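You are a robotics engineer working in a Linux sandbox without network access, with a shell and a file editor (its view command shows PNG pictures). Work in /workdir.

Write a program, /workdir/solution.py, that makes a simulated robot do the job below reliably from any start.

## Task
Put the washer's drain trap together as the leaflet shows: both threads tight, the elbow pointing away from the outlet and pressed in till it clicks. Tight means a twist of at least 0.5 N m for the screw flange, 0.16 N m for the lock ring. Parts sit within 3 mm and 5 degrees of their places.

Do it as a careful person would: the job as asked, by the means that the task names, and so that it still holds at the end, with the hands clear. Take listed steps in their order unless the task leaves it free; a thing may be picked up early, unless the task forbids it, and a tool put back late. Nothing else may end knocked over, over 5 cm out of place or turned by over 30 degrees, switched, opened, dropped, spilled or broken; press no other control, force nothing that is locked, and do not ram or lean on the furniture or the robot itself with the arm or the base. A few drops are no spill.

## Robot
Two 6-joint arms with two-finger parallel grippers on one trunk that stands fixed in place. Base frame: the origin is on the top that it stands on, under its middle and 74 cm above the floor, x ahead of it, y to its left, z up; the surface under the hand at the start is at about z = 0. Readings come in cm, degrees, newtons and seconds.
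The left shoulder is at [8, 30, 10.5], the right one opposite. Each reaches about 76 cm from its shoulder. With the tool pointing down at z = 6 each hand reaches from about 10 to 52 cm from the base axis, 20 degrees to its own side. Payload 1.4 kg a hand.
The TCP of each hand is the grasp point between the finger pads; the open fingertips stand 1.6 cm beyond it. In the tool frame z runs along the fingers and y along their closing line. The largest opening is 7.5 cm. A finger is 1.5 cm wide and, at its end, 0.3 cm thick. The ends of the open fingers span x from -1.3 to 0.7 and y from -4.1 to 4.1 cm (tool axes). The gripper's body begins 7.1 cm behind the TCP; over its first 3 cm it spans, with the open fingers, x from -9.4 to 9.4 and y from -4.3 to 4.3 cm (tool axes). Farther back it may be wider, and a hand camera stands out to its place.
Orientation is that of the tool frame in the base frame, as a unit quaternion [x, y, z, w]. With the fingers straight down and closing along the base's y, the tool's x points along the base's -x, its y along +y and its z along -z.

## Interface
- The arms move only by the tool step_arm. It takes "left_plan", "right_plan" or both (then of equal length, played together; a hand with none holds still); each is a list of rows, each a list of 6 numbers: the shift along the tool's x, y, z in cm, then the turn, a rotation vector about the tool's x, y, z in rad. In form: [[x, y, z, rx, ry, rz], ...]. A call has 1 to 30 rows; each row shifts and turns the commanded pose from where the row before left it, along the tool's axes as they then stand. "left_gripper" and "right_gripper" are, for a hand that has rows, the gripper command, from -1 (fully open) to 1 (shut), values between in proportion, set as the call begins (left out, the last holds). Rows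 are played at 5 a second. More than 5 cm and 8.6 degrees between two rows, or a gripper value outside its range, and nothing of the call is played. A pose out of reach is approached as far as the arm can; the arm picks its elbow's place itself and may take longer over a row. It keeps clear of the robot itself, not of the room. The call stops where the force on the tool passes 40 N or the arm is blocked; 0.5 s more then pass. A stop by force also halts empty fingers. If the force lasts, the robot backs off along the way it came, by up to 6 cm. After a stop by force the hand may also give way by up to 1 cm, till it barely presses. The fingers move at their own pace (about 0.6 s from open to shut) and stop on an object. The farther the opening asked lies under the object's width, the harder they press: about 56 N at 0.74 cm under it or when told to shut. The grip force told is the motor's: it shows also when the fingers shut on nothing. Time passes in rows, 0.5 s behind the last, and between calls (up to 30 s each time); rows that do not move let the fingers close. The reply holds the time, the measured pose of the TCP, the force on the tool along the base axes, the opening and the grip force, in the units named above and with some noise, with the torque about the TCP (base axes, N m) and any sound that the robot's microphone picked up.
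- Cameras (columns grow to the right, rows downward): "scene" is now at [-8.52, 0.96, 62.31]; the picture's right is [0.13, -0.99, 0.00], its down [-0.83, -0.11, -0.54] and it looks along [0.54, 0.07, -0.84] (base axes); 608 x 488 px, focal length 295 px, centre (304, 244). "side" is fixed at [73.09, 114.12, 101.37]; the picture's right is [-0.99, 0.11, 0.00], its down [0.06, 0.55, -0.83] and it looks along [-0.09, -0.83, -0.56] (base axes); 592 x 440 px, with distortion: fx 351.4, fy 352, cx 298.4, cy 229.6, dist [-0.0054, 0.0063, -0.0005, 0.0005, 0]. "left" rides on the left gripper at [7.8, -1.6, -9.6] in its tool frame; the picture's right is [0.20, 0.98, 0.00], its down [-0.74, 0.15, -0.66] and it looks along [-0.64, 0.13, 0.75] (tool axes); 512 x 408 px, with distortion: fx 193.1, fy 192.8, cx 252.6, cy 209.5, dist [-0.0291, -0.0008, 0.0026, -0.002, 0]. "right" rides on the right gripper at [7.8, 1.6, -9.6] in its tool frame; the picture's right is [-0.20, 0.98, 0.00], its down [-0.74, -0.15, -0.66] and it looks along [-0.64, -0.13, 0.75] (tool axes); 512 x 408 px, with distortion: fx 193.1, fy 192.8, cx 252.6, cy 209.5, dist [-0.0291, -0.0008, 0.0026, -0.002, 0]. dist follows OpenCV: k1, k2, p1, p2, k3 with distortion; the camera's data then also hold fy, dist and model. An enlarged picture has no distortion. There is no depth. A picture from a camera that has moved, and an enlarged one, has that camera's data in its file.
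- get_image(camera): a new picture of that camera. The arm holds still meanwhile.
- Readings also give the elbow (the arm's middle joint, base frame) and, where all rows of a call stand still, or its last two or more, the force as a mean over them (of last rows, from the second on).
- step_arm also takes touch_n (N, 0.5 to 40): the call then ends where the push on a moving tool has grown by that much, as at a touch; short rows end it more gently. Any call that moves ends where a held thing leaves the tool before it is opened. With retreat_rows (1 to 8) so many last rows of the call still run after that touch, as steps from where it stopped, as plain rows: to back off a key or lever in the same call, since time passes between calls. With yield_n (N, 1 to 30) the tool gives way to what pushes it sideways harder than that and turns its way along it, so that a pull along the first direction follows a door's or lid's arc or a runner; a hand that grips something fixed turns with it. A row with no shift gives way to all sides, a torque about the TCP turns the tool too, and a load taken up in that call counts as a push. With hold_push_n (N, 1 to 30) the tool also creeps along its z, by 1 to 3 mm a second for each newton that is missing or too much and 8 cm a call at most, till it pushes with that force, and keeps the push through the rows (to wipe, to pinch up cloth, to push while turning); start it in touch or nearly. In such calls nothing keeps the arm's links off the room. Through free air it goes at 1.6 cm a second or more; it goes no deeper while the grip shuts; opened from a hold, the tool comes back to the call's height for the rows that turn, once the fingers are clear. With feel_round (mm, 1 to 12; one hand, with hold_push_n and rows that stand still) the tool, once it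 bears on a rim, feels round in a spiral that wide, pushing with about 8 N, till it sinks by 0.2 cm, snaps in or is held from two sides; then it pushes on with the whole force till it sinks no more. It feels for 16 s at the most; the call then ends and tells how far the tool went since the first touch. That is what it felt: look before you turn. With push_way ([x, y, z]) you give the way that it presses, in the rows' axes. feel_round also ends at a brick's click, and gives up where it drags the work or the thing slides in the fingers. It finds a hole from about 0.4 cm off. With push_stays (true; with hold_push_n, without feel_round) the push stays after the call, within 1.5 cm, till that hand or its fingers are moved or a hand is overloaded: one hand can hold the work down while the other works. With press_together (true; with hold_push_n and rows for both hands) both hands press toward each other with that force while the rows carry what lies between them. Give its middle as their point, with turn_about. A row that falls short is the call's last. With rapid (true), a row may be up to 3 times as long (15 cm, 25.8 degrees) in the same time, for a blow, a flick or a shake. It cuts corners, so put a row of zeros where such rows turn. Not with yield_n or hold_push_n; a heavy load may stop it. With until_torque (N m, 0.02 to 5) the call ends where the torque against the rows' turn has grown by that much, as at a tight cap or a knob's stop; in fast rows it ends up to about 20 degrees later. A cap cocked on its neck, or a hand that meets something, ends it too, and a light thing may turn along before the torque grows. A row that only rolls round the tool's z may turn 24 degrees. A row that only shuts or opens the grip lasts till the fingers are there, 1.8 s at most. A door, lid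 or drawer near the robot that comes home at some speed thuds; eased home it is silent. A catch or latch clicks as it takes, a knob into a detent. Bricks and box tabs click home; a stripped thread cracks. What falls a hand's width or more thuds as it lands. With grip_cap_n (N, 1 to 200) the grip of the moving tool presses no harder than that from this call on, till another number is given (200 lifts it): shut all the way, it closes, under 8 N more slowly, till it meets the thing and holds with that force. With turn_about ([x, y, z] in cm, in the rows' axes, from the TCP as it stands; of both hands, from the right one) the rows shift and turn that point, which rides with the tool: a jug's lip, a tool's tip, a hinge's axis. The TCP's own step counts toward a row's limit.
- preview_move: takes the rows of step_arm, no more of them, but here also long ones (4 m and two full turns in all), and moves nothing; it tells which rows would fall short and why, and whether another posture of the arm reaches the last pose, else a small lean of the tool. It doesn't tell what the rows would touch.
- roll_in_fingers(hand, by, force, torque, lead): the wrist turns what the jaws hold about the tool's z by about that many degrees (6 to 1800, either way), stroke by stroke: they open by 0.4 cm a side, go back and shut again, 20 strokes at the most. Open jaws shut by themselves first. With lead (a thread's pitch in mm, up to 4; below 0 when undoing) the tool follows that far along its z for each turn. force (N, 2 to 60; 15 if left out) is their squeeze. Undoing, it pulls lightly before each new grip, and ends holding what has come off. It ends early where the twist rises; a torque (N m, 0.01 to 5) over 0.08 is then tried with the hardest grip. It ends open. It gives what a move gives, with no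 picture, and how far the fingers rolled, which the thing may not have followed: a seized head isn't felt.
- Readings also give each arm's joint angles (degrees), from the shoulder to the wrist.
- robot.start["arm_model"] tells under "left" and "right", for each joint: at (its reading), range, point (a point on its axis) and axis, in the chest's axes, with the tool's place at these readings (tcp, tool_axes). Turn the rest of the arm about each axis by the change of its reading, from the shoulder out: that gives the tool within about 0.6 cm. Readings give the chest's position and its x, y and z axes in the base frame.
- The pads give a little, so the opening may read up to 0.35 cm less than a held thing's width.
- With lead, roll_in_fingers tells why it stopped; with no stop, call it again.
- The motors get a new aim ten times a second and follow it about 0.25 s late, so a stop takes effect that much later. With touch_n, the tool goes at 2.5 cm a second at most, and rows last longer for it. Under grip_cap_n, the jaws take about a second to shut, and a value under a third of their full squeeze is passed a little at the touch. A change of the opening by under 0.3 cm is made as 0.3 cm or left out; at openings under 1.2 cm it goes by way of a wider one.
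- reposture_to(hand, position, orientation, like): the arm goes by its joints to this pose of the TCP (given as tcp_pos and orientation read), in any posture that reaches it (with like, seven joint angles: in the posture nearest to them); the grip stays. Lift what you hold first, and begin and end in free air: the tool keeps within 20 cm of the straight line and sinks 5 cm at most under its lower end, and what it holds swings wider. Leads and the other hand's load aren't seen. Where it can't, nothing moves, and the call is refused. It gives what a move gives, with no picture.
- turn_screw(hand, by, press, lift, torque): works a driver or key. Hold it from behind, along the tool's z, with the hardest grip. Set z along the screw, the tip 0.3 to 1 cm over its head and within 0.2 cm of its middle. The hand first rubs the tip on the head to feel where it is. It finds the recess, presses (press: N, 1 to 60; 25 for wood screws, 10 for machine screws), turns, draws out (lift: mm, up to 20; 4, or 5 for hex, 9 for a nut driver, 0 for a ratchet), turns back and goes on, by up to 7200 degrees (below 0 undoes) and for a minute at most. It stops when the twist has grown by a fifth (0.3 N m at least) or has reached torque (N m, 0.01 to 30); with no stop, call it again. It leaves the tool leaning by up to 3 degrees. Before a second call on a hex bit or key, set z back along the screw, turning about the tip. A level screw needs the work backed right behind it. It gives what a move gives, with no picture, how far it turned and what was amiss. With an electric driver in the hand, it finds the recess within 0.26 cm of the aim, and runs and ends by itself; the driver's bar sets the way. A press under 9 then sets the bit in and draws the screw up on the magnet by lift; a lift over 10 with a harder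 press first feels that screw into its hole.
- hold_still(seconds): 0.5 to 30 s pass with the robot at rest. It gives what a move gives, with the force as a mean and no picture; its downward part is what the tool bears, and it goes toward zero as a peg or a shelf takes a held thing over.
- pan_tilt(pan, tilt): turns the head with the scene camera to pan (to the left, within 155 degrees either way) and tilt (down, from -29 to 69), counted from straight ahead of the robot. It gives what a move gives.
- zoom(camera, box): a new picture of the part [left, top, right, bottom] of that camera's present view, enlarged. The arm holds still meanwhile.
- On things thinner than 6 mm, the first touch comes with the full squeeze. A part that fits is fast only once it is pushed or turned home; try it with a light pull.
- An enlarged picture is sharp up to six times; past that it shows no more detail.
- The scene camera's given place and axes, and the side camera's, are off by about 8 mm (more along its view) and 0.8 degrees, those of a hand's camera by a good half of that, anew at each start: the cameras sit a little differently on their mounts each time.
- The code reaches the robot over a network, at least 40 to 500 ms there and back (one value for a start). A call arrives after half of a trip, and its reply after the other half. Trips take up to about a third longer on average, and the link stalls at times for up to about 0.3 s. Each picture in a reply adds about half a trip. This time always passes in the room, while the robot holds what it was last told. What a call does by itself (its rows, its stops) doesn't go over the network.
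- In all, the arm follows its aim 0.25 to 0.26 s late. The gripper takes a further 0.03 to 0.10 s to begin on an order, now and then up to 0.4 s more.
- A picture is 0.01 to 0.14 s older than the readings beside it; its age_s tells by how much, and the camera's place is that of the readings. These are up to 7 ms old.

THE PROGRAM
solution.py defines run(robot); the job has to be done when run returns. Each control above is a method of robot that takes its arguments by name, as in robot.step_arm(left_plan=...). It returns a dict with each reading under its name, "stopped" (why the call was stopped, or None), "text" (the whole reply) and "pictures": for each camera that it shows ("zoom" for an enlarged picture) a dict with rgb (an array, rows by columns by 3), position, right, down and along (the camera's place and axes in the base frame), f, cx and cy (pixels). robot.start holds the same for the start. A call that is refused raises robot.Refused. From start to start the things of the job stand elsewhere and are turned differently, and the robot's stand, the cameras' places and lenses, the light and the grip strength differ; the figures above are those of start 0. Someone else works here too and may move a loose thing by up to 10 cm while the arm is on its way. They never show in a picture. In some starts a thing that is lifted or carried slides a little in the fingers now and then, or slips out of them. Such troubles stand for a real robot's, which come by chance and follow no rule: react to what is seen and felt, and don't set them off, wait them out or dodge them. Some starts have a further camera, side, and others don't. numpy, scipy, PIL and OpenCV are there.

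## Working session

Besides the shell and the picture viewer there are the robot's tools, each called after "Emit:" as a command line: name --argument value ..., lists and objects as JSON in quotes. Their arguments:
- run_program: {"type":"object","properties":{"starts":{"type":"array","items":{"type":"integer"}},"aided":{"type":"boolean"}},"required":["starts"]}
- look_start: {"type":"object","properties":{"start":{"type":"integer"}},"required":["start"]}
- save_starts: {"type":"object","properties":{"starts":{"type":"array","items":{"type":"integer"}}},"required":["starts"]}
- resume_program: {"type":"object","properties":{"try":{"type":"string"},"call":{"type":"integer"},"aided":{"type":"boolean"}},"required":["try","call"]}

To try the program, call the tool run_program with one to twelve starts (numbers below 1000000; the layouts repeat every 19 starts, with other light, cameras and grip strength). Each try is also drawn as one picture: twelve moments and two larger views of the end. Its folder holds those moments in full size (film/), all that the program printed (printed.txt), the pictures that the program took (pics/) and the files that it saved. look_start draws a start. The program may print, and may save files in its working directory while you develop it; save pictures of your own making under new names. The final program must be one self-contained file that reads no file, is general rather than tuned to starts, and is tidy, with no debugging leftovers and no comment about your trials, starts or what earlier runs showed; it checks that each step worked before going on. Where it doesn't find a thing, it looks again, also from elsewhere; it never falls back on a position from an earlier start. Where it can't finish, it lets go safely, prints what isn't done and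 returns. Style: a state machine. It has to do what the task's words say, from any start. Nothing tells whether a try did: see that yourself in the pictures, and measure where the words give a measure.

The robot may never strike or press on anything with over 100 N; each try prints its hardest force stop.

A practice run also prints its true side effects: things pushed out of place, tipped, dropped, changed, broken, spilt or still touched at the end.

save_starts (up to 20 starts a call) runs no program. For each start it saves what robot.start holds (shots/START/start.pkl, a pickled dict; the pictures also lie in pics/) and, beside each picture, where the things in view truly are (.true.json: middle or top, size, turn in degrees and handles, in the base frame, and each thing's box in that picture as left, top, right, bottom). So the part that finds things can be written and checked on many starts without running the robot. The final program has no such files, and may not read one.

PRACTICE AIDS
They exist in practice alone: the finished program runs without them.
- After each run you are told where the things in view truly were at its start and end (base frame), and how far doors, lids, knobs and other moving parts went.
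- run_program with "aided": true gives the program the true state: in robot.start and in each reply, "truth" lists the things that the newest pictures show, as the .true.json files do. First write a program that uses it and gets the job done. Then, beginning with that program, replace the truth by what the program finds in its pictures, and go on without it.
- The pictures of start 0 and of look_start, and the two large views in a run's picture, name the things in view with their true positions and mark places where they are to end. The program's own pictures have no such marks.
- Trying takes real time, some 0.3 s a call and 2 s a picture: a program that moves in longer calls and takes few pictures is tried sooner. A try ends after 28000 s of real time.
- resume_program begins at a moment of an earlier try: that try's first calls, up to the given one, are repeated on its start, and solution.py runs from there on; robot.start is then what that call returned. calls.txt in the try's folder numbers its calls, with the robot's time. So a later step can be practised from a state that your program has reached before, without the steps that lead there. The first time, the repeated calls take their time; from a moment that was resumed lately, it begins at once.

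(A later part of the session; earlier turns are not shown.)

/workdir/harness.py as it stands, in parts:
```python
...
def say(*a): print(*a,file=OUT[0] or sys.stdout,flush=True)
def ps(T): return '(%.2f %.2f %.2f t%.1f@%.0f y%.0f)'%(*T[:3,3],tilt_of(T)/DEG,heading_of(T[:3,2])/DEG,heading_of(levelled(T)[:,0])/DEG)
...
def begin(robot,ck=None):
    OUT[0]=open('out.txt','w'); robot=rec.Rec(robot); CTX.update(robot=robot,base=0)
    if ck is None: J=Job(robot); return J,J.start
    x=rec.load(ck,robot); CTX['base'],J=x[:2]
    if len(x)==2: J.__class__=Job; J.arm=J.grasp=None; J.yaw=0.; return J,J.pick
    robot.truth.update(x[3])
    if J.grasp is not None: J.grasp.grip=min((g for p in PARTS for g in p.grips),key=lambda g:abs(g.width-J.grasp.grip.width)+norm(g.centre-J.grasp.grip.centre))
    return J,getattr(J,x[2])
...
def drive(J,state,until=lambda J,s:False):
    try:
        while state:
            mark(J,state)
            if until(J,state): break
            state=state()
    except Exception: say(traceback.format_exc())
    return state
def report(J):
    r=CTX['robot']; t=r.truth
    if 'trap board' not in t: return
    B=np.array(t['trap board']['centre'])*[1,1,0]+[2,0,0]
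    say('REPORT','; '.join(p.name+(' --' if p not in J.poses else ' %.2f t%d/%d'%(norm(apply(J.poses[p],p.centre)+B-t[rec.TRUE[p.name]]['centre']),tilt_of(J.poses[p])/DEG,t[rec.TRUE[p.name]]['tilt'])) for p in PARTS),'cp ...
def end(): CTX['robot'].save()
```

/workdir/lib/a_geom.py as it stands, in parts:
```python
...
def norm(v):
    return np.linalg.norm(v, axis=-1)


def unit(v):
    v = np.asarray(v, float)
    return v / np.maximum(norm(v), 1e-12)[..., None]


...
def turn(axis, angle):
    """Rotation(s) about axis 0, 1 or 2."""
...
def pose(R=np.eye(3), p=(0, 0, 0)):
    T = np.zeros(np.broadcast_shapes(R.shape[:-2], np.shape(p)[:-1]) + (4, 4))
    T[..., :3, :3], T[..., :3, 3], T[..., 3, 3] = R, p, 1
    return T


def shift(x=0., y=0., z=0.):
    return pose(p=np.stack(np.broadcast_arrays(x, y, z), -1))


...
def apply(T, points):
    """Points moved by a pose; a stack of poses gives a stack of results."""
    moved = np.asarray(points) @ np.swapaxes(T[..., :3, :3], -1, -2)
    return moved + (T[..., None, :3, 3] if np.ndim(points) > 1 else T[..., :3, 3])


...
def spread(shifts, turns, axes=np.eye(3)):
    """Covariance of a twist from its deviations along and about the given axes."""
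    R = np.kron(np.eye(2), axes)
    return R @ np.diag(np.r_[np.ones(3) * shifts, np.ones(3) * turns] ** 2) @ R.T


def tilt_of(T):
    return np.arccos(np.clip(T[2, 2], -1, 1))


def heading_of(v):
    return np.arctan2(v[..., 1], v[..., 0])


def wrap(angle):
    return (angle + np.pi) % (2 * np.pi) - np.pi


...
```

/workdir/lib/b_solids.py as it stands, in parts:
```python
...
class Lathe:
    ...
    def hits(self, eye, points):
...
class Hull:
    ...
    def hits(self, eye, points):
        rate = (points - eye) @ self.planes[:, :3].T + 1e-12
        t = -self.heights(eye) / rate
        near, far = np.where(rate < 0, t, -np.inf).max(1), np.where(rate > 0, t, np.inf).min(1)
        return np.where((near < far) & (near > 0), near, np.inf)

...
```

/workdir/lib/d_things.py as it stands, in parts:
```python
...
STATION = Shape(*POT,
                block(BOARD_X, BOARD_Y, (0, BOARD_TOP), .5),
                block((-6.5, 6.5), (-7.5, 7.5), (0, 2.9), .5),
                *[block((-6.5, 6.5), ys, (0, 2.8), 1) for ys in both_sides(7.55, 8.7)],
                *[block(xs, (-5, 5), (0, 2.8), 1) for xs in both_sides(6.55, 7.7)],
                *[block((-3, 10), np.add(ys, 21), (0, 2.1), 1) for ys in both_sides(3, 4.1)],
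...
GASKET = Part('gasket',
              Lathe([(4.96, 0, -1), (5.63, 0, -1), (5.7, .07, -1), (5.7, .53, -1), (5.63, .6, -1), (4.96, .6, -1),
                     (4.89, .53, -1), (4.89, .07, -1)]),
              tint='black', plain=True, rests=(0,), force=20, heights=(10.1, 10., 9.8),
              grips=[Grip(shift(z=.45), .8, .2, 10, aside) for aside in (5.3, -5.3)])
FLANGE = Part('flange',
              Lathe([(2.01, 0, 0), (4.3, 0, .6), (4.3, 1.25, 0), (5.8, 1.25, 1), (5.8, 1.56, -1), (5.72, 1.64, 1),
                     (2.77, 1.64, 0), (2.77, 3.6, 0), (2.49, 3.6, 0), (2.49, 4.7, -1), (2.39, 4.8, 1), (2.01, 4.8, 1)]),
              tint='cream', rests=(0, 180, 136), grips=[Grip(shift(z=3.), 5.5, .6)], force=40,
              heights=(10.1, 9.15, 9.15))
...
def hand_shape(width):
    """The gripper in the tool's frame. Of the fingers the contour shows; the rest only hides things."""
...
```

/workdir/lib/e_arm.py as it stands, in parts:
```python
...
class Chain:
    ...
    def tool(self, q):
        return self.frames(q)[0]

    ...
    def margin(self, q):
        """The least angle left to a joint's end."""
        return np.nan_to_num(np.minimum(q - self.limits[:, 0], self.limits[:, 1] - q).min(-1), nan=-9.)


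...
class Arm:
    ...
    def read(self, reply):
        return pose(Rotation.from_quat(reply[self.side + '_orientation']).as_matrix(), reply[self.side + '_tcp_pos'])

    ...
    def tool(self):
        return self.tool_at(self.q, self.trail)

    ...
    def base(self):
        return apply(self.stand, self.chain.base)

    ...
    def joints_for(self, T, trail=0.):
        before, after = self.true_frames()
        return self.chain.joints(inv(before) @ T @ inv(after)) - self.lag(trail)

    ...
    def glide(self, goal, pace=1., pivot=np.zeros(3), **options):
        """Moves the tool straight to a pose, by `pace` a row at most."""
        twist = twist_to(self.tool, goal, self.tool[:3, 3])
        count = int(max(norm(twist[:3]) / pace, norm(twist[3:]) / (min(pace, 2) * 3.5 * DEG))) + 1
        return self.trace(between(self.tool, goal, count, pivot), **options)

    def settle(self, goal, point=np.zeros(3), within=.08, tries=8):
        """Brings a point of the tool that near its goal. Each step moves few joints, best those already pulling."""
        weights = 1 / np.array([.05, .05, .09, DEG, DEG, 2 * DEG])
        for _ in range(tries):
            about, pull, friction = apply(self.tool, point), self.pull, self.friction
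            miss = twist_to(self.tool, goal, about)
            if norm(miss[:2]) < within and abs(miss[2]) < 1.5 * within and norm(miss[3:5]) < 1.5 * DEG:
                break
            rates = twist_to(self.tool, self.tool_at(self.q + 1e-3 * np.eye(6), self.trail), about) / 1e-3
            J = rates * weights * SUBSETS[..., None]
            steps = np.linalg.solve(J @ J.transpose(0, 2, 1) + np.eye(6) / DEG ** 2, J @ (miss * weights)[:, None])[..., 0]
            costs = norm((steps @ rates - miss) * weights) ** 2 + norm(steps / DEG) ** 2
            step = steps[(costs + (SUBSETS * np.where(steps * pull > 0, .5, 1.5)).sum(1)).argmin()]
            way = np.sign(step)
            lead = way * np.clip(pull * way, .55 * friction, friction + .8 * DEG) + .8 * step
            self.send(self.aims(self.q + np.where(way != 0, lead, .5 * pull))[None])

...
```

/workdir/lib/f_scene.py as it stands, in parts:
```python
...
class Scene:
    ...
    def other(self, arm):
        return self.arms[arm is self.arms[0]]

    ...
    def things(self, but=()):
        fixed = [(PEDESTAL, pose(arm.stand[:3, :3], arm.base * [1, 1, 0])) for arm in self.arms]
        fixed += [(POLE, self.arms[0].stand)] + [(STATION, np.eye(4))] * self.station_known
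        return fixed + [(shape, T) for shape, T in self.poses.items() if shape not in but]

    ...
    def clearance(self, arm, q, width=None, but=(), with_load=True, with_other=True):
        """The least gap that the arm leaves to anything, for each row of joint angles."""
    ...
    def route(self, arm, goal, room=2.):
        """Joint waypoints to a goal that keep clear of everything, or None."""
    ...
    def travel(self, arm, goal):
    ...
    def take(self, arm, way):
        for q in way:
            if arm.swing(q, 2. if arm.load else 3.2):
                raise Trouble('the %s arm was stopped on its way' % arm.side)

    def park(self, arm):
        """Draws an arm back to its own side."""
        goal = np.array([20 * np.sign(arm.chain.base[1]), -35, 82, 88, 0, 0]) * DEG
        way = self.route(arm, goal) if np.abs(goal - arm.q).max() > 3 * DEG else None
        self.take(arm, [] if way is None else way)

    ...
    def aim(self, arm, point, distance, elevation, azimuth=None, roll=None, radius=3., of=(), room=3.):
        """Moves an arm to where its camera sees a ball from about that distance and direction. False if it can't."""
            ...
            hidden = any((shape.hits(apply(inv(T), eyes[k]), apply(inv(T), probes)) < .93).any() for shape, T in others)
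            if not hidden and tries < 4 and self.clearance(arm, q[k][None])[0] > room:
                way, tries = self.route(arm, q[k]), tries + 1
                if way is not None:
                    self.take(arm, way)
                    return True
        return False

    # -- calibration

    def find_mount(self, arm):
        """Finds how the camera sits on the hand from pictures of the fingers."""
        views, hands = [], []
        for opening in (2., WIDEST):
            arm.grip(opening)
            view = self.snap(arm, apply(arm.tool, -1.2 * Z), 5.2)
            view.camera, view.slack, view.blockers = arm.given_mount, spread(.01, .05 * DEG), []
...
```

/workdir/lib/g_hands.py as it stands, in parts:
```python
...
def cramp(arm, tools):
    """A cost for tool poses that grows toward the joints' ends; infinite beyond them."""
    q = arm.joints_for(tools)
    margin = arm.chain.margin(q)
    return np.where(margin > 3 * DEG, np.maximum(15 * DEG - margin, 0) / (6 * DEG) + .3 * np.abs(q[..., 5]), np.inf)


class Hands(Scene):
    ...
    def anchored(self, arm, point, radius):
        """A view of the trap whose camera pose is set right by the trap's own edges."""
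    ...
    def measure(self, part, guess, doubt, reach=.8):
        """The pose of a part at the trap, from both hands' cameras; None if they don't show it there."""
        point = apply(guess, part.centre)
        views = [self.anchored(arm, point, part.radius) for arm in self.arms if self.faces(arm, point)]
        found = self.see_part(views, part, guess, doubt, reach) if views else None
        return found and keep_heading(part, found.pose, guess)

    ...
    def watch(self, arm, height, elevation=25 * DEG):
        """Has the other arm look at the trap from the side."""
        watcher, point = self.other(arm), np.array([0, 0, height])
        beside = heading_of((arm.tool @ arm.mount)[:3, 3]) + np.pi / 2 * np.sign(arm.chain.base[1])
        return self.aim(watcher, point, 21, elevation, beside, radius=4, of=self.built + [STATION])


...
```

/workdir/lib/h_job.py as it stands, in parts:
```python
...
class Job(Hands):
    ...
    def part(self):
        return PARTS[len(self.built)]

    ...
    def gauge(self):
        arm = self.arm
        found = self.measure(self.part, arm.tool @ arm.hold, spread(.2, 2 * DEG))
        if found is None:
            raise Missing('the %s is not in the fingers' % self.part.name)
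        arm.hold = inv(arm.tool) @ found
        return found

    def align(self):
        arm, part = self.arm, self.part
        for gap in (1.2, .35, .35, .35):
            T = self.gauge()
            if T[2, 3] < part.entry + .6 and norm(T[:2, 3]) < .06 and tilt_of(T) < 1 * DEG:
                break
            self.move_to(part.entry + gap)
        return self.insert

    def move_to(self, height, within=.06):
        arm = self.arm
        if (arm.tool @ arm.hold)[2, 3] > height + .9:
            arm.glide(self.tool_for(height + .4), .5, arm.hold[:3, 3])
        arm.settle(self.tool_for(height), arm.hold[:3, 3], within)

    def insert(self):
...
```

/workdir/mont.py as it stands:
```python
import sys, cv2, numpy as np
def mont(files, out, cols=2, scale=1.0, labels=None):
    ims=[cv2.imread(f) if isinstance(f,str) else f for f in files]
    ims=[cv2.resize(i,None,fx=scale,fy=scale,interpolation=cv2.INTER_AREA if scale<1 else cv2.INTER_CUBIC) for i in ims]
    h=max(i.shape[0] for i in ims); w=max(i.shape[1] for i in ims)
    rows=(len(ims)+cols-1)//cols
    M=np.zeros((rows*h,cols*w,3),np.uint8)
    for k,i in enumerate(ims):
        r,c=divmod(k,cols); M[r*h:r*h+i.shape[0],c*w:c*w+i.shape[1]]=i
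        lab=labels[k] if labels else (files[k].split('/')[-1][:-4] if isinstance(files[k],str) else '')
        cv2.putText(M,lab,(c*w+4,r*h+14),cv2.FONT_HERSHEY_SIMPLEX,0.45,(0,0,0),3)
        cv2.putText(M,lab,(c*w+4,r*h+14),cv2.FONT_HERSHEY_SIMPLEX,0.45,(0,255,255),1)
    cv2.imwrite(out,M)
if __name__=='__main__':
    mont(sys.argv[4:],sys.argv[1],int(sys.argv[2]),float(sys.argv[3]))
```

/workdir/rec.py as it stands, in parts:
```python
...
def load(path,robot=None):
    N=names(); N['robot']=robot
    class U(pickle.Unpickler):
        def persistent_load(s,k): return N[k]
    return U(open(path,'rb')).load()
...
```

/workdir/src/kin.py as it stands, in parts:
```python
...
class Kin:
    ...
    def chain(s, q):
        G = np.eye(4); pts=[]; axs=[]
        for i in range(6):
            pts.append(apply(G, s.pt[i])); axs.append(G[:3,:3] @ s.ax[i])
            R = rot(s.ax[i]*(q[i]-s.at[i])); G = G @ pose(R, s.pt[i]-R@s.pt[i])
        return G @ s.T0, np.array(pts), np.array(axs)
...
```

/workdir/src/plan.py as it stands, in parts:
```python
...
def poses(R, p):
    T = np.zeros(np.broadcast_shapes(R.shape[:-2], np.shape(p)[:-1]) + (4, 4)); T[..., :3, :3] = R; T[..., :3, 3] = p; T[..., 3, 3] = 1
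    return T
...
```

View /workdir/tmp/m.png

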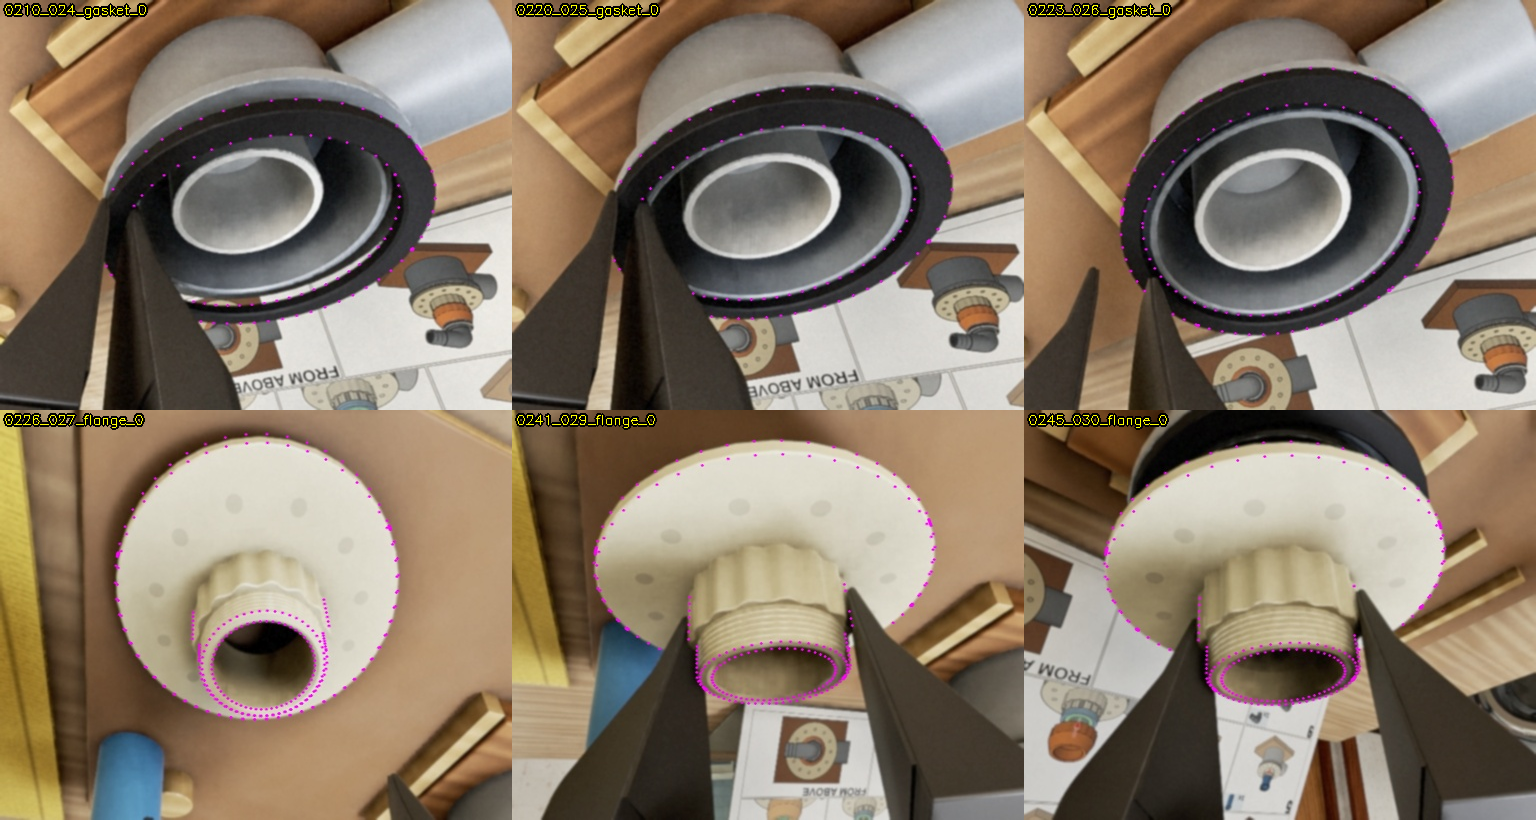

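```bash
cd /workdir; cat > tmp/w1.py <<'E'
import sys; sys.path[:0]=['/workdir']
from harness import *
class R: pass
x=rec.load('runs/018_start0/ck_0189_gasket_align.pkl',R()); J=x[1]
arm=J.arms[1]; point=np.array([0,0,10.1])
print(J.arms[0].q/DEG, J.arms[0].base, arm.base, (J.arms[0].tool@J.arms[0].mount)[:3,3])
self=J; distance=21; elevation=25*DEG; radius=4; of=J.built+[STATION]; roll=None
h=J.arms[0]
azimuth=heading_of((h.tool @ h.mount)[:3, 3]) + np.pi / 2 * np.sign(h.chain.base[1]); print('az',azimuth/DEG)
count, normal = 4000, self.random.normal
R = (turn(2, heading_of(point - arm.base) + normal(0, .5, count)) @ turn(1, normal(2.8, .55, count))
     @ turn(0, normal(0, .4, count)) @ turn(2, normal(0, .9, count)) @ arm.mount[:3, :3])
top = -.12 - radius / distance
sight = unit(np.c_[normal(0, .15, count), top - np.abs(normal(0, .15, count)), np.ones(count)])
away, reach = -(R @ sight[..., None])[..., 0], distance * self.random.uniform(.85, 1.5, count)
eyes = point + reach[:, None] * away
q = arm.joints_for(pose(R, eyes) @ inv(arm.mount))
cost = np.abs(np.arcsin(away[:, 2]) - elevation) / (8 * DEG) + np.abs(reach / distance - 1) * 8
cost += .5 * norm(q - arm.q) + 3 * norm(sight[:, :2])
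cost += np.abs(wrap(heading_of(away) - azimuth)) * np.cos(elevation) / (12 * DEG)
order = [k for k in np.argsort(cost) if arm.chain.margin(q[k]) > 5 * DEG]
print(len(order))
others=[(hand_shape(self.other(arm).width), self.other(arm).tool)]
probes= point + .4 * radius * np.r_[np.eye(3), -np.eye(3)[:2]]
for i,k in enumerate(order):
    hidden = any((shape.hits(apply(inv(T), eyes[k]), apply(inv(T), probes)) < .93).any() for shape, T in others)
    c=self.clearance(arm, q[k][None])[0]
    if i<10 or (not hidden and c>3 and i%10==0): print(i,'cost %.1f'%cost[k],hidden,'%.1f'%c,eyes[k],'az %.0f el %.0f'%(heading_of(away[k])/DEG,np.arcsin(away[k,2])/DEG))
E
python tmp/w1.py | head -40
```

```text
[-45.45  21.35  60.78  85.66   1.68   3.52] [-29.92  23.12  10.51] [-30.49 -36.88  10.51] [-11.77   3.57  22.52]
az 253.13559156059878
1360
0 cost 2.7 False -5.6 [ -4.15 -17.62  20.13] az -103 el 29
1 cost 2.8 False -4.0 [ -4.63 -19.68  19.44] az -103 el 25
2 cost 2.9 False -5.9 [ -4.94 -17.11  21.26] az -106 el 32
3 cost 2.9 False -5.8 [ -2.65 -19.14  17.89] az -98 el 22
4 cost 3.1 False -4.7 [ -2.95 -20.26  18.88] az -98 el 23
5 cost 3.1 False -5.1 [ -5.71 -16.65  17.59] az -109 el 23
6 cost 3.1 False -5.9 [ -4.74 -18.51  20.7 ] az -104 el 29
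7 cost 3.2 False -3.3 [ -5.   -18.64  20.49] az -105 el 28
8 cost 3.2 False -6.3 [ -9.76 -16.66  18.01] az -120 el 22
9 cost 3.2 False -4.7 [ -6.53 -18.02  20.7 ] az -110 el 29
700 cost 7.8 False 4.2 [ -5.79 -29.62  15.83] az -101 el 11
1140 cost 10.5 False 3.3 [-23.09 -19.31  13.25] az -140 el 6
1150 cost 10.5 False 4.3 [-25.65 -13.36  15.08] az -152 el 10
```

```bash
cd /workdir; python - <<'E'
p='lib/f_scene.py'; s=open(p).read()
old=s[s.index("        order = [k for k in np.argsort(cost) if arm.chain.margin"):s.index("    # -- calibration")]
new='''        order = np.argsort(cost)
        order = order[arm.chain.margin(q[order]) > 5 * DEG]
        others = [(shape, T) for shape, T in self.things(but=of) if shape is not STATION or STATION not in of]
        others.append((hand_shape(self.other(arm).width), self.other(arm).tool))
        probes, tries = point + .4 * radius * np.r_[np.eye(3), -np.eye(3)[:2]], 0
        for batch in np.array_split(order, len(order) // 40 + 1) if len(order) else []:
            for k in batch[self.clearance(arm, q[batch]) > room]:
                if not any((shape.hits(apply(inv(T), eyes[k]), apply(inv(T), probes)) < .93).any() for shape, T in others):
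                    way, tries = self.route(arm, q[k]), tries + 1
                    if way is not None or tries == 4:
                        self.take(arm, [] if way is None else way)
                        return way is not None
        return False

'''
s=s.replace(old,new); open(p,'w').write(s)
p='lib/g_hands.py'; s=open(p).read()
s=s.replace("return self.aim(watcher, point, 21, elevation, beside, radius=4, of=self.built + [STATION])","return self.aim(watcher, point, 26, elevation, beside, radius=4, of=self.built + [STATION], room=2.)")
open(p,'w').write(s)
p='lib/d_things.py'; s=open(p).read()
s=s.replace("tint='cream', rests=","tint='cream', match=.33, rests=")
s=s.replace("heights=(10.1, 10., 9.8)","heights=(10.1, 10.2, 9.8)")
open(p,'w').write(s)
p='lib/e_arm.py'; s=open(p).read()
s=s.replace("def settle(self, goal, point=np.zeros(3), within=.08, tries=8):","def settle(self, goal, point=np.zeros(3), within=.08, height=.12, tries=8):")
s=s.replace("weights = 1 / np.array([.05, .05, .09, DEG, DEG, 2 * DEG])","weights = 1 / np.array([.05, .05, .75 * height, DEG, DEG, 2 * DEG])")
s=s.replace("abs(miss[2]) < 1.5 * within and","abs(miss[2]) < height and")
open(p,'w').write(s)
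E
cat > solution.py <<'E'
import sys; sys.path.insert(0,'/workdir')
from harness import *
def nudge_gasket(J,T):
    low=unit(T[:3,2]*[1,1,0])
    opts=[]
    for arm in J.arms:
        for grip in GASKET.grips:
            tools=shift(z=GASKET.seat-.5)@grip.tools
            mid=apply(tools,grip.centre)
            off=np.abs(wrap(heading_of(mid)-heading_of(low)))
            tools=pose(p=low*1.5)@tools
            cost=grip.costs+cramp(arm,shift(z=3.)@tools)+cramp(arm,tools)+off/(8*DEG)+2*(arm is not J.arm)
            opts+=[(cost[k],arm,tools[k],grip) for k in np.argsort(cost)[:5]]
    c,arm,tool,grip=min(opts,key=lambda o:o[0]); say('nudge',c,arm.side,ps(tool),low)
    arm.grip(0.,10)
    J.travel(arm,arm.joints_for(shift(z=3.)@tool))
    v=J.anchored(arm,np.array([0,0,10.]),5.7); fix=v.camera@inv(arm.tool@arm.mount); say('fix',ps(fix))
    tool=inv(fix)@tool
    arm.glide(shift(z=.4)@tool,.5); arm.settle(tool,grip.centre,.2,.2)
    arm.glide(pose(p=-low*1.15)@tool,.3,touching=True)
    arm.glide(tool,.5); arm.glide(shift(z=4.)@tool,1.)
def run(robot):
    J,s=begin(robot,'/workdir/runs/018_start0/ck_0222_gasket_check.pkl')
    try:
        say(J.watch(J.arm,10.))
        T=J.measure(GASKET,J.poses[GASKET],spread(.2,2*DEG))
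        nudge_gasket(J,T)
    except Exception: say(traceback.format_exc())
    drive(J,s,lambda J,s: J.part is FLANGE and s.__name__=='insert'); report(J)
    end()
E
sed -i 's/arm.settle(self.tool_for(height), arm.hold\[:3, 3\], within)/arm.settle(self.tool_for(height), arm.hold[:3, 3], within, .25)/' lib/h_job.py
```

```text
(no output)
```

Emit:
resume_program --try "018_start0" --call 222 --aided true

```text
start 0: the program ran to its end; ended at 356 s after 77 calls; force stops 0; side effects: dt lid is still touched; picture: runs/019_start0/film.png
truly, at the start (base frame, cm): water seal cup middle [44.9, -10.6, 3.7], turned 0.0 degrees; flange gasket middle [40.0, 28.0, 2.4], turned -90.0 degrees; odour pipe middle [40.5, -20.3, 5.6], turned -37.0 degrees; lint basket middle [25.0, 19.5, 3.6], turned -90.0 degrees; rubber bush middle [13.9, 19.7, 1.1], turned -38.0 degrees; screw flange middle [28.5, -15.8, 3.3], turned -90.0 degrees; lock ring middle [21.9, 32.3, 2.6], turned -96.0 degrees; hose elbow middle [16.3, 5.0, 1.7], turned 36.0 degrees; yellow t-shirt middle [35.0, -48.1, 0.2], its own corners (two of the hem, then the upper outer ends) [[51.7, -25.0, 0.2], [18.4, -25.0, 0.2], [9.8, -59.6, 0.3], [60.2, -59.6, 0.3]], the middle of its top edge [35.0, -68.4, 0.2], 100% lying open; trap pot middle [36.5, 7.6, 5.5], turned -90.0 degrees; trap board middle [34.5, 7.0, 1.5], turned -90.0 degrees; trap leaflet middle [62.7, 10.8, 13.3], turned -94.0 degrees
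truly, at the end (base frame, cm): water seal cup middle [36.4, 7.0, 6.3], turned 10.0 degrees; flange gasket middle [36.3, 7.0, 10.2], turned -47.0 degrees; odour pipe middle [40.5, -20.3, 5.6], turned -37.0 degrees; lint basket middle [25.0, 19.5, 3.6], turned -90.0 degrees; rubber bush middle [13.9, 19.7, 1.1], turned -38.0 degrees; screw flange middle [36.7, 7.3, 13.0], turned -70.0 degrees; lock ring middle [21.9, 32.3, 2.6], turned -96.0 degrees; hose elbow middle [16.3, 5.0, 1.7], turned 36.0 degrees; trap pot middle [36.5, 7.6, 5.5], turned -90.0 degrees; trap board middle [34.5, 7.0, 1.5], turned -90.0 degrees; trap leaflet middle [62.7, 10.8, 13.3], turned -94.0 degrees
```

```bash
cd /workdir; grep -v 'fit station' runs/019_start0/out.txt | cut -c1-200
```

```text
  #223 r n14  tool(-2.82 -15.94 19.77 t133.6@77 y73) w7.48 g0 F[0.  0.6 1.5] M[-0.08  0.07 -0.07] 
True
  #225 fit gasket v2 s0.49 e49 sh0.97 (-0.05 -0.10 9.94 t0.9@-113 y40) c[-0.05 -0.1  10.24] from(0.00 0.00 9.80 t0.0@0 y40) TRUE [-0.3  0.  10.2] t2 y-47.0
nudge 1.2058647012227819 left (-2.76 -6.23 11.07 t165.0@-20 y-20) [-0.4  -0.92  0.  ]
  #226 l n4 open0.0 {'grip_cap_n': 10} tool(-4.55 -3.50 15.90 t169.2@-56 y-64) w0.06 g0 F[-3.1  3.2 -1.1] M[-0.08  0.03  0.03] 
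  #227 l n4  tool(-2.72 -5.89 14.34 t165.2@-23 y-25) w0.06 g0 F[-2.6  4.7 -2.4] M[ 0.02  0.06 -0.04] 
fix (-0.04 0.06 0.13 t0.4@-22 y-1)
  #229 l n7  tool(-2.34 -6.22 12.73 t163.8@-22 y-25) w0.06 g0 F[ 3.9 -3.5  2.5] M[ 0.02  0.06 -0.02] left hand out of reach, approached as far as the arm can: row 6 (row 6: the arm would meet the othe
  #230 l n1  tool(-2.35 -6.22 12.83 t163.6@-22 y-25) w0.06 g0 F[ 4.1 -3.5  2.6] M[-0.01  0.07 -0.07] left hand out of reach, approached as far as the arm can: row 1 (row 1: the arm would meet the othe
  #231 l n1  tool(-2.33 -6.20 12.94 t163.4@-22 y-25) w0.06 g0 F[ 4.  -3.   2.6] M[-0.04  0.07 -0.04] left hand out of reach, approached as far as the arm can: row 1 (row 1: the arm would meet the othe
  #232 l n1  tool(-2.31 -6.17 12.95 t163.4@-22 y-25) w0.06 g0 F[ 4.7 -2.3  2.3] M[ 0.01  0.07 -0.07] left hand out of reach, approached as far as the arm can: row 1 (row 1: the arm would meet the othe
  #233 l n1  tool(-2.31 -6.16 12.95 t163.4@-22 y-25) w0.06 g0 F[ 3.1 -2.7  1.7] M[ 0.    0.05 -0.05] 
  #234 l n1  tool(-2.31 -6.16 12.95 t163.4@-22 y-25) w0.06 g0 F[ 3.9 -2.4  1.9] M[-0.01  0.06 -0.05] 
  #235 l n1  tool(-2.32 -6.15 12.94 t163.4@-22 y-25) w0.06 g0 F[ 3.8 -2.5  2.7] M[ 0.02  0.1  -0.05] 
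  #236 l n1  tool(-2.32 -6.15 12.94 t163.4@-22 y-25) w0.06 g0 F[ 3.6 -3.5  3.2] M[ 0.01  0.07 -0.06] 
  #237 l n1  tool(-2.33 -6.15 12.94 t163.4@-22 y-25) w0.06 g0 F[ 3.3 -2.1  2.3] M[ 0.03  0.1  -0.06] 
  #238 l n8  tool(-1.91 -4.66 14.78 t160.2@-24 y-31) w0.06 g0 F[ 3.9 -3.7  1.9] M[0.02 0.08 0.06] 
  #239 l n9  tool(-2.07 -5.48 14.52 t160.0@-23 y-29) w0.06 g0 F[-2.8  4.4 -2.3] M[ 0.02  0.02 -0.08] 
  #240 l n2  tool(-2.70 -6.39 15.01 t164.2@-20 y-22) w0.06 g0 F[-4.5  6.7 -4.6] M[-0.05 -0.07  0.07] 
== #240 gasket check cpu2
  #242 fit gasket v2 s0.59 e70 sh1.00 (-0.16 -0.00 9.95 t1.7@-165 y40) c[-0.17 -0.   10.25] from(0.00 0.00 9.80 t0.0@0 y40) TRUE [-0.3  0.  10.2] t2 y-47.0
== #242 flange pick cpu2
  #243 l n18  tool(-12.36 29.29 29.81 t135.7@21 y23) w0.06 g0 F[ 0.9 -0.9  3.3] M[ 0.02 -0.07  0.07] 
  #244 r n9  tool(-8.23 -23.16 13.73 t157.5@31 y30) w7.48 g0 F[4.1 2.  2.1] M[ 0.04 -0.01  0.09] 
  #245 fit flange v1 s0.51 e60 sh1.00 (-7.81 -22.99 0.89 t0.7@161 y-0) c[ -7.84 -22.98   3.29] from(-7.96 -23.13 0.81 t0.9@130 y-0) TRUE [ -8.  -22.8   3.3] t0 y-90.0
  #246 r n6 open7.1  tool(-8.26 -23.39 7.80 t157.6@29 y27) w7.08 g0 F[ 0.7 -0.5  1.5] M[-0.02  0.06  0.08] 
  #247 fit flange v1 s0.44 e35 sh1.00 (-7.78 -22.75 0.92 t0.8@-157 y-0) c[ -7.81 -22.76   3.32] from(-7.81 -22.99 0.89 t0.7@161 y-0) TRUE [ -8.  -22.8   3.3] t0 y-90.0
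  #248 r n3  tool(-8.15 -23.05 6.53 t157.1@28 y27) w7.08 g0 F[ 0.2 -0.6  1.7] M[-0.1   0.02  0.02] 
  #249 r n1  tool(-8.20 -22.86 6.47 t157.0@30 y30) w7.08 g0 F[-0.1  0.8  1.7] M[-0.05 -0.04 -0.04] 
  #250 r n1  tool(-8.47 -22.99 6.15 t157.6@30 y31) w7.08 g0 F[0.6 0.5 1.4] M[0.   0.04 0.  ] 
  #251 r n1  tool(-8.41 -23.17 6.11 t157.7@30 y30) w7.08 g0 F[-2.4 -0.5 -1.5] M[-0.02 -0.03 -0.03] 
  #252 r n1  tool(-8.40 -23.17 6.14 t157.6@30 y30) w7.08 g0 F[-1.6  0.  -1.9] M[-0.03  0.01  0.03] 
  #253 r n1  tool(-8.28 -23.09 6.26 t157.4@30 y30) w7.08 g0 F[-2.9 -0.5 -3.1] M[ 0.02  0.01 -0.04] 
  #254 r n3  tool(-8.13 -22.96 5.38 t157.2@30 y29) w7.08 g0 F[ 0.5 -0.7  2.4] M[0.04 0.1  0.01] 
  #255 r n1  tool(-8.31 -23.12 4.73 t157.5@29 y29) w7.08 g0 F[-1.9  0.   1.6] M[-0.01  0.07  0.02] 
  #256 r n1  tool(-8.24 -23.09 4.71 t157.4@29 y28) w7.08 g0 F[-0.1 -1.   1.8] M[-0.03  0.09  0.03] 
  #257 r n4 open0.0 {'grip_cap_n': 40} tool(-8.22 -23.07 4.69 t157.5@29 y28) w5.52 g32 F[-1.2 -1.7  1.5] M[0.11 0.02 0.02] 
  #258 r n6  tool(-8.36 -23.18 7.94 t158.3@29 y28) w5.52 g34 F[-0.2  0.9 -3.3] M[ 0.01 -0.07 -0.03] 
  #259 fit flange v1 s0.38 e22 sh0.96 (-8.11 -23.08 4.10 t1.1@52 y0) c[ -8.08 -23.04   6.49] from(-7.96 -22.88 4.16 t0.1@133 y0) TRUE [ -8.2 -23.1   6.6] t1 y-90.0
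== #259 flange carry cpu3
  #260 r n15  tool(-0.17 -2.46 18.72 t152.1@46 y45) w5.52 g33 F[-3.9 -5.9 -6. ] M[ 0.02 -0.06  0.04] 
  #261 r n2  tool(0.04 -0.20 15.29 t157.9@49 y49) w5.52 g33 F[-5.4 -6.8 -6.4] M[-0.03 -0.04 -0.02] 
  #262 fit flange v1 s0.33 e14 sh0.94 (0.23 0.02 11.58 t0.8@174 y19) c[ 0.2   0.02 13.98] from(0.27 0.05 11.47 t0.5@58 y19) TRUE [ 0.1 -0.1 13.9] t1 y-70.0
  #263 l n9  tool(-7.84 12.73 18.17 t131.1@-66 y-128) w0.06 g0 F[0.2 1.8 2.3] M[ 0.1   0.07 -0.01] 
== #263 flange align cpu4
  #265 fit flange v2 s0.39 e36 sh0.94 (-0.10 -0.29 11.61 t1.5@46 y19) c[-0.05 -0.24 14.01] from(0.23 0.02 11.58 t0.8@174 y19) TRUE [-0.1 -0.2 14. ] t2 y-70.0
  #266 r n1  tool(-0.18 -0.38 15.41 t158.6@50 y50) w5.52 g34 F[2.7 1.8 1.3] M[-0.05  0.04  0.01] 
  #267 r n1  tool(-0.19 -0.32 15.41 t158.6@50 y50) w5.52 g34 F[-0.2 -1.5  0.1] M[-0.01  0.06 -0.04] 
  #268 r n1  tool(-0.11 -0.23 15.12 t158.5@50 y50) w5.52 g34 F[2.3 2.  2.1] M[-0.08  0.08 -0.04] 
  #269 r n1  tool(-0.10 -0.17 15.00 t158.4@50 y50) w5.52 g33 F[-0.7 -1.3 -0.6] M[-0.01  0.03 -0.04] 
  #271 fit flange v2 s0.40 e37 sh0.94 (0.11 0.07 11.27 t1.0@38 y20) c[ 0.15  0.09 13.67] from(0.01 -0.05 11.24 t1.2@46 y20) TRUE [ 0.1  0.1 13.6] t1 y-70.0
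  #272 r n1  tool(-0.20 -0.13 14.77 t158.6@50 y50) w5.52 g34 F[-3.  -6.3 -1.9] M[-0.03 -0.03  0.02] 
  #273 r n1  tool(-0.13 0.02 14.11 t159.3@50 y50) w5.52 g33 F[-2.3 -2.8 -1.2] M[0.02 0.01 0.01] 
  #274 r n1  tool(-0.20 -0.06 13.82 t159.8@50 y50) w5.52 g33 F[3.6 3.8 1.4] M[0.03 0.06 0.03] 
  #275 r n1  tool(-0.24 -0.09 13.78 t159.9@50 y51) w5.52 g33 F[5.2 5.2 2.7] M[0.03 0.07 0.02] 
  #276 r n1  tool(-0.25 -0.40 13.63 t160.4@48 y47) w5.52 g33 F[6.4 6.6 2.5] M[-0.03  0.04  0.02] 
  #277 r n1  tool(-0.19 -0.37 13.66 t160.3@48 y46) w5.52 g34 F[ 1.7  2.8 -1.5] M[-0.03  0.03 -0.01] 
  #278 r n1  tool(-0.19 -0.40 13.71 t160.3@48 y46) w5.52 g33 F[-0.2 -0.6 -3.3] M[ 0.01  0.   -0.01] 
  #279 r n1  tool(-0.10 -0.28 13.87 t159.9@48 y46) w5.52 g33 F[ 2.2  2.5 -1.5] M[-0.04  0.06 -0.05] 
  #281 fit flange v2 s0.39 e38 sh0.95 (-0.05 -0.24 10.22 t2.9@57 y19) c[ 0.01 -0.14 12.62] from(0.07 -0.16 10.12 t2.6@59 y19) TRUE [ 0.  -0.1 12.5] t3 y-70.0
  #282 r n1  tool(-0.18 -0.34 13.90 t160.0@48 y46) w5.52 g33 F[ 0.7  0.7 -3. ] M[-0.08  0.04  0.01] 
  #283 r n1  tool(-0.12 0.11 14.15 t158.9@49 y47) w5.52 g33 F[4.8 5.8 2.4] M[-0.06  0.05 -0.04] 
  #284 r n1  tool(-0.23 0.03 14.21 t158.7@49 y47) w5.52 g33 F[ 1.8  2.7 -0.2] M[-0.05 -0.04 -0.01] 
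  #285 r n1  tool(-0.10 -0.08 14.25 t158.6@48 y47) w5.52 g33 F[1.9 4.7 0.6] M[ 0.01 -0.03 -0.01] 
  #286 r n1  tool(-0.05 -0.10 14.28 t158.5@48 y47) w5.52 g33 F[ 0.9  2.1 -0.9] M[0.08 0.   0.01] 
  #287 r n1  tool(-0.03 -0.10 14.28 t158.5@48 y47) w5.52 g34 F[ 0.2 -0.2  0.4] M[ 0.01 -0.02  0.  ] 
  #288 r n1  tool(-0.06 -0.12 14.28 t158.7@48 y47) w5.52 g33 F[-1.3 -1.4 -0.5] M[ 0.05 -0.06 -0.01] 
  #289 r n1  tool(-0.07 -0.15 14.26 t158.7@48 y47) w5.52 g33 F[-0.3  0.4 -0.1] M[ 0.04  0.   -0.05] 
  #291 fit flange v2 s0.39 e35 sh0.95 (0.01 -0.08 10.51 t1.6@69 y19) c[ 0.03 -0.02 12.9 ] from(0.08 -0.02 10.62 t1.6@63 y19) TRUE [ 0.   0.  12.9] t2 y-70.0
  #292 r n1  tool(-0.08 -0.17 14.26 t158.8@48 y46) w5.52 g34 F[-0.5  0.3  0.4] M[-0.02  0.03 -0.05] 
  #293 r n1  tool(-0.13 -0.21 14.22 t158.9@48 y47) w5.52 g33 F[-0.3 -1.4 -0.5] M[-0.1   0.   -0.09] 
  #294 r n1  tool(-0.16 -0.15 14.21 t158.9@49 y47) w5.52 g33 F[-2.5 -3.1 -3.1] M[-0.08  0.01  0.  ] 
  #295 r n1  tool(-0.17 -0.15 14.20 t158.9@49 y48) w5.52 g33 F[-4.6 -5.4 -3.8] M[-0.05  0.01  0.02] 
  #296 r n1  tool(-0.14 -0.10 14.27 t158.8@49 y48) w5.52 g33 F[-3.1 -4.5 -2.9] M[-0.06  0.07 -0.04] 
  #297 r n1  tool(-0.13 -0.08 14.27 t158.7@49 y48) w5.52 g34 F[-3.1 -5.1 -2.7] M[-0.04  0.06  0.  ] 
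  #298 r n1  tool(-0.11 -0.03 14.28 t158.6@49 y48) w5.52 g34 F[-3.3 -3.2 -3.7] M[-0.05  0.06 -0.03] 
  #299 r n1  tool(0.00 0.04 14.31 t158.3@49 y47) w5.52 g33 F[-5.2 -6.6 -4.8] M[ 0.05 -0.02 -0.08] 
== #299 flange insert cpu6
REPORT cup 0.16 t0/0; gasket 0.06 t1/2; flange --; pipe 0.13 t0/0; basket 0.24 t1/0; lock ring 0.48 t1/0; bush 0.07 t1/0; elbow 0.21 t96/97 cpu6
```

```bash
cd /workdir; grep -E '#22[3-5]|#24[12]|#229' runs/019_start0/out.txt | cut -c1-420; python mont.py tmp/m.png 3 1 runs/019_start0/dbg/0225* runs/019_start0/dbg/0291* runs/019_start0/dbg/0242*
```

```text
  #223 r n14  tool(-2.82 -15.94 19.77 t133.6@77 y73) w7.48 g0 F[0.  0.6 1.5] M[-0.08  0.07 -0.07] 
  #224 fit station v1 s0.72 e189 sh0.45 (-0.05 -0.08 -0.10 t0.1@109 y-0) c from(0.00 0.00 0.00 t0.0@0 y0) 
  #225 fit station v1 s0.57 e86 sh0.42 (-0.07 -0.16 -0.14 t0.5@6 y-0) c from(0.00 0.00 0.00 t0.0@0 y0) 
  #225 fit gasket v2 s0.49 e49 sh0.97 (-0.05 -0.10 9.94 t0.9@-113 y40) c[-0.05 -0.1  10.24] from(0.00 0.00 9.80 t0.0@0 y40) TRUE [-0.3  0.  10.2] t2 y-47.0
  #229 l n7  tool(-2.34 -6.22 12.73 t163.8@-22 y-25) w0.06 g0 F[ 3.9 -3.5  2.5] M[ 0.02  0.06 -0.02] left hand out of reach, approached as far as the arm can: row 6 (row 6: the arm would meet the other arm; short by 0.4 cm and 0.0 degrees)
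  #241 fit station v1 s0.72 e186 sh0.46 (-0.23 0.14 -0.11 t0.2@-80 y0) c from(0.00 0.00 0.00 t0.0@0 y0) 
  #242 fit station v1 s0.57 e87 sh0.43 (-0.06 -0.15 -0.12 t0.6@8 y-0) c from(0.00 0.00 0.00 t0.0@0 y0) 
  #242 fit gasket v2 s0.59 e70 sh1.00 (-0.16 -0.00 9.95 t1.7@-165 y40) c[-0.17 -0.   10.25] from(0.00 0.00 9.80 t0.0@0 y40) TRUE [-0.3  0.  10.2] t2 y-47.0
== #242 flange pick cpu2
```

View /workdir/tmp/m.png

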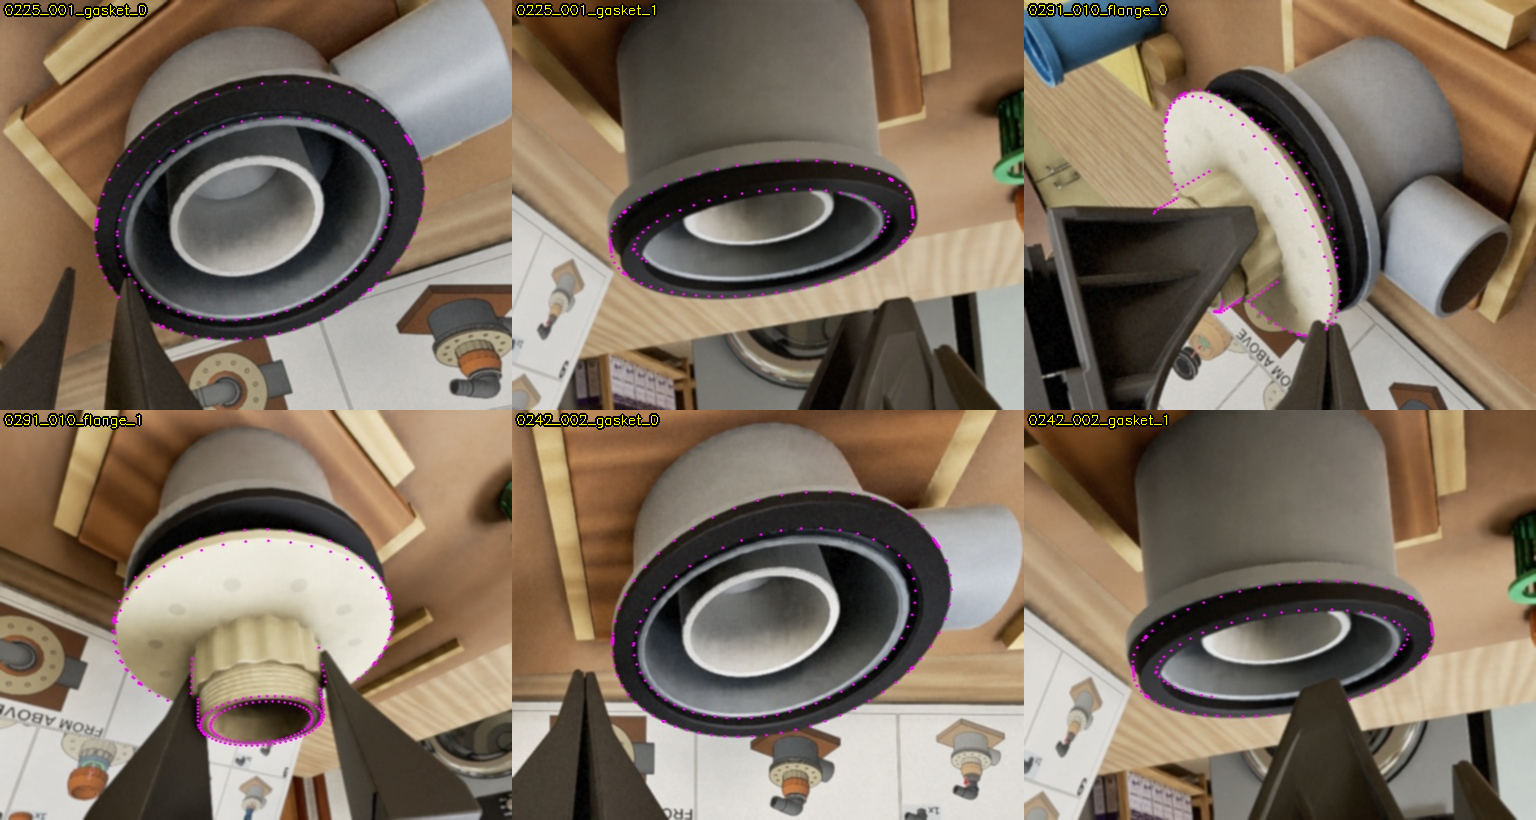

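```bash
cd /workdir; cat > solution.py <<'E'
import sys; sys.path.insert(0,'/workdir')
from harness import *
def nudge_gasket(J,T):
    low=unit(T[:3,2]*[1,1,0])
    opts=[]
    for arm in J.arms:
        for grip in GASKET.grips:
            tools=shift(z=GASKET.seat-.5)@grip.tools
            mid=apply(tools,grip.centre)
            off=np.abs(wrap(heading_of(mid)-heading_of(low)))
            tools=pose(p=low*1.5)@tools
            cost=grip.costs+cramp(arm,shift(z=3.)@tools)+cramp(arm,tools)+off/(8*DEG)+2*(arm is not J.arm)
            opts+=[(cost[k],arm,tools[k],grip) for k in np.argsort(cost)[:5]]
    c,arm,tool,grip=min(opts,key=lambda o:o[0]); say('nudge',c,arm.side,ps(tool),low)
    arm.grip(0.,10); J.park(J.other(arm))
    J.travel(arm,arm.joints_for(shift(z=3.)@tool))
    v=J.anchored(arm,np.array([0,0,10.]),5.7); fix=v.camera@inv(arm.tool@arm.mount); say('fix',ps(fix))
    tool=inv(fix)@tool
    arm.glide(shift(z=.4)@tool,.5); arm.settle(tool,grip.centre,.2,.2)
    arm.glide(pose(p=-low*1.15)@tool,.3,touching=True)
    arm.glide(tool,.5); arm.glide(shift(z=4.)@tool,1.)
def run(robot):
    J,s=begin(robot,'/workdir/runs/018_start0/ck_0222_gasket_check.pkl')
    try:
        T=pose(rot([0,-.03,0]),(0,0,10))
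        nudge_gasket(J,T)
    except Exception: say(traceback.format_exc())
    drive(J,s,lambda J,s: J.part is FLANGE and s.__name__=='insert'); report(J)
    end()
E
python - <<'E'
p='/workdir/lib/h_job.py'; s=open(p).read()
old=s[s.index("        for gap in (1.2, .35, .35, .35):"):s.index("    def move_to")]
new="""        for gap in (.6, .45, .45, .45):
            T = self.gauge()
            if T[2, 3] < part.entry + .8 and norm(T[:2, 3]) < .12 and tilt_of(T) < 1.5 * DEG:
                break
            self.move_to(part.entry + gap)
        return self.insert

"""
s=s.replace(old,new).replace("def move_to(self, height, within=.06):","def move_to(self, height, within=.08):")
open(p,'w').write(s)
E
```

```text
(no output)
```

Emit:
resume_program --try "018_start0" --call 222 --aided true

```text
start 0: the program ran to its end; ended at 337 s after 57 calls; force stops 0; side effects: dt lid is still touched; picture: runs/020_start0/film.png
truly, at the start (base frame, cm): water seal cup middle [44.9, -10.6, 3.7], turned 0.0 degrees; flange gasket middle [40.0, 28.0, 2.4], turned -90.0 degrees; odour pipe middle [40.5, -20.3, 5.6], turned -37.0 degrees; lint basket middle [25.0, 19.5, 3.6], turned -90.0 degrees; rubber bush middle [13.9, 19.7, 1.1], turned -38.0 degrees; screw flange middle [28.5, -15.8, 3.3], turned -90.0 degrees; lock ring middle [21.9, 32.3, 2.6], turned -96.0 degrees; hose elbow middle [16.3, 5.0, 1.7], turned 36.0 degrees; yellow t-shirt middle [35.0, -48.1, 0.2], its own corners (two of the hem, then the upper outer ends) [[51.7, -25.0, 0.2], [18.4, -25.0, 0.2], [9.8, -59.6, 0.3], [60.2, -59.6, 0.3]], the middle of its top edge [35.0, -68.4, 0.2], 100% lying open; trap pot middle [36.5, 7.6, 5.5], turned -90.0 degrees; trap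 board middle [34.5, 7.0, 1.5], turned -90.0 degrees; trap leaflet middle [62.7, 10.8, 13.3], turned -94.0 degrees
truly, at the end (base frame, cm): water seal cup middle [36.5, 7.0, 6.3], turned 10.0 degrees; flange gasket middle [36.4, 7.0, 10.0], turned -46.0 degrees; odour pipe middle [40.5, -20.3, 5.6], turned -37.0 degrees; lint basket middle [25.0, 19.5, 3.6], turned -90.0 degrees; rubber bush middle [13.9, 19.7, 1.1], turned -38.0 degrees; screw flange middle [36.4, 7.1, 12.9], turned -74.0 degrees; lock ring middle [21.9, 32.3, 2.6], turned -96.0 degrees; hose elbow middle [16.3, 5.0, 1.7], turned 36.0 degrees; trap pot middle [36.5, 7.6, 5.5], turned -90.0 degrees; trap board middle [34.5, 7.0, 1.5], turned -90.0 degrees; trap leaflet middle [62.7, 10.8, 13.3], turned -94.0 degrees
```

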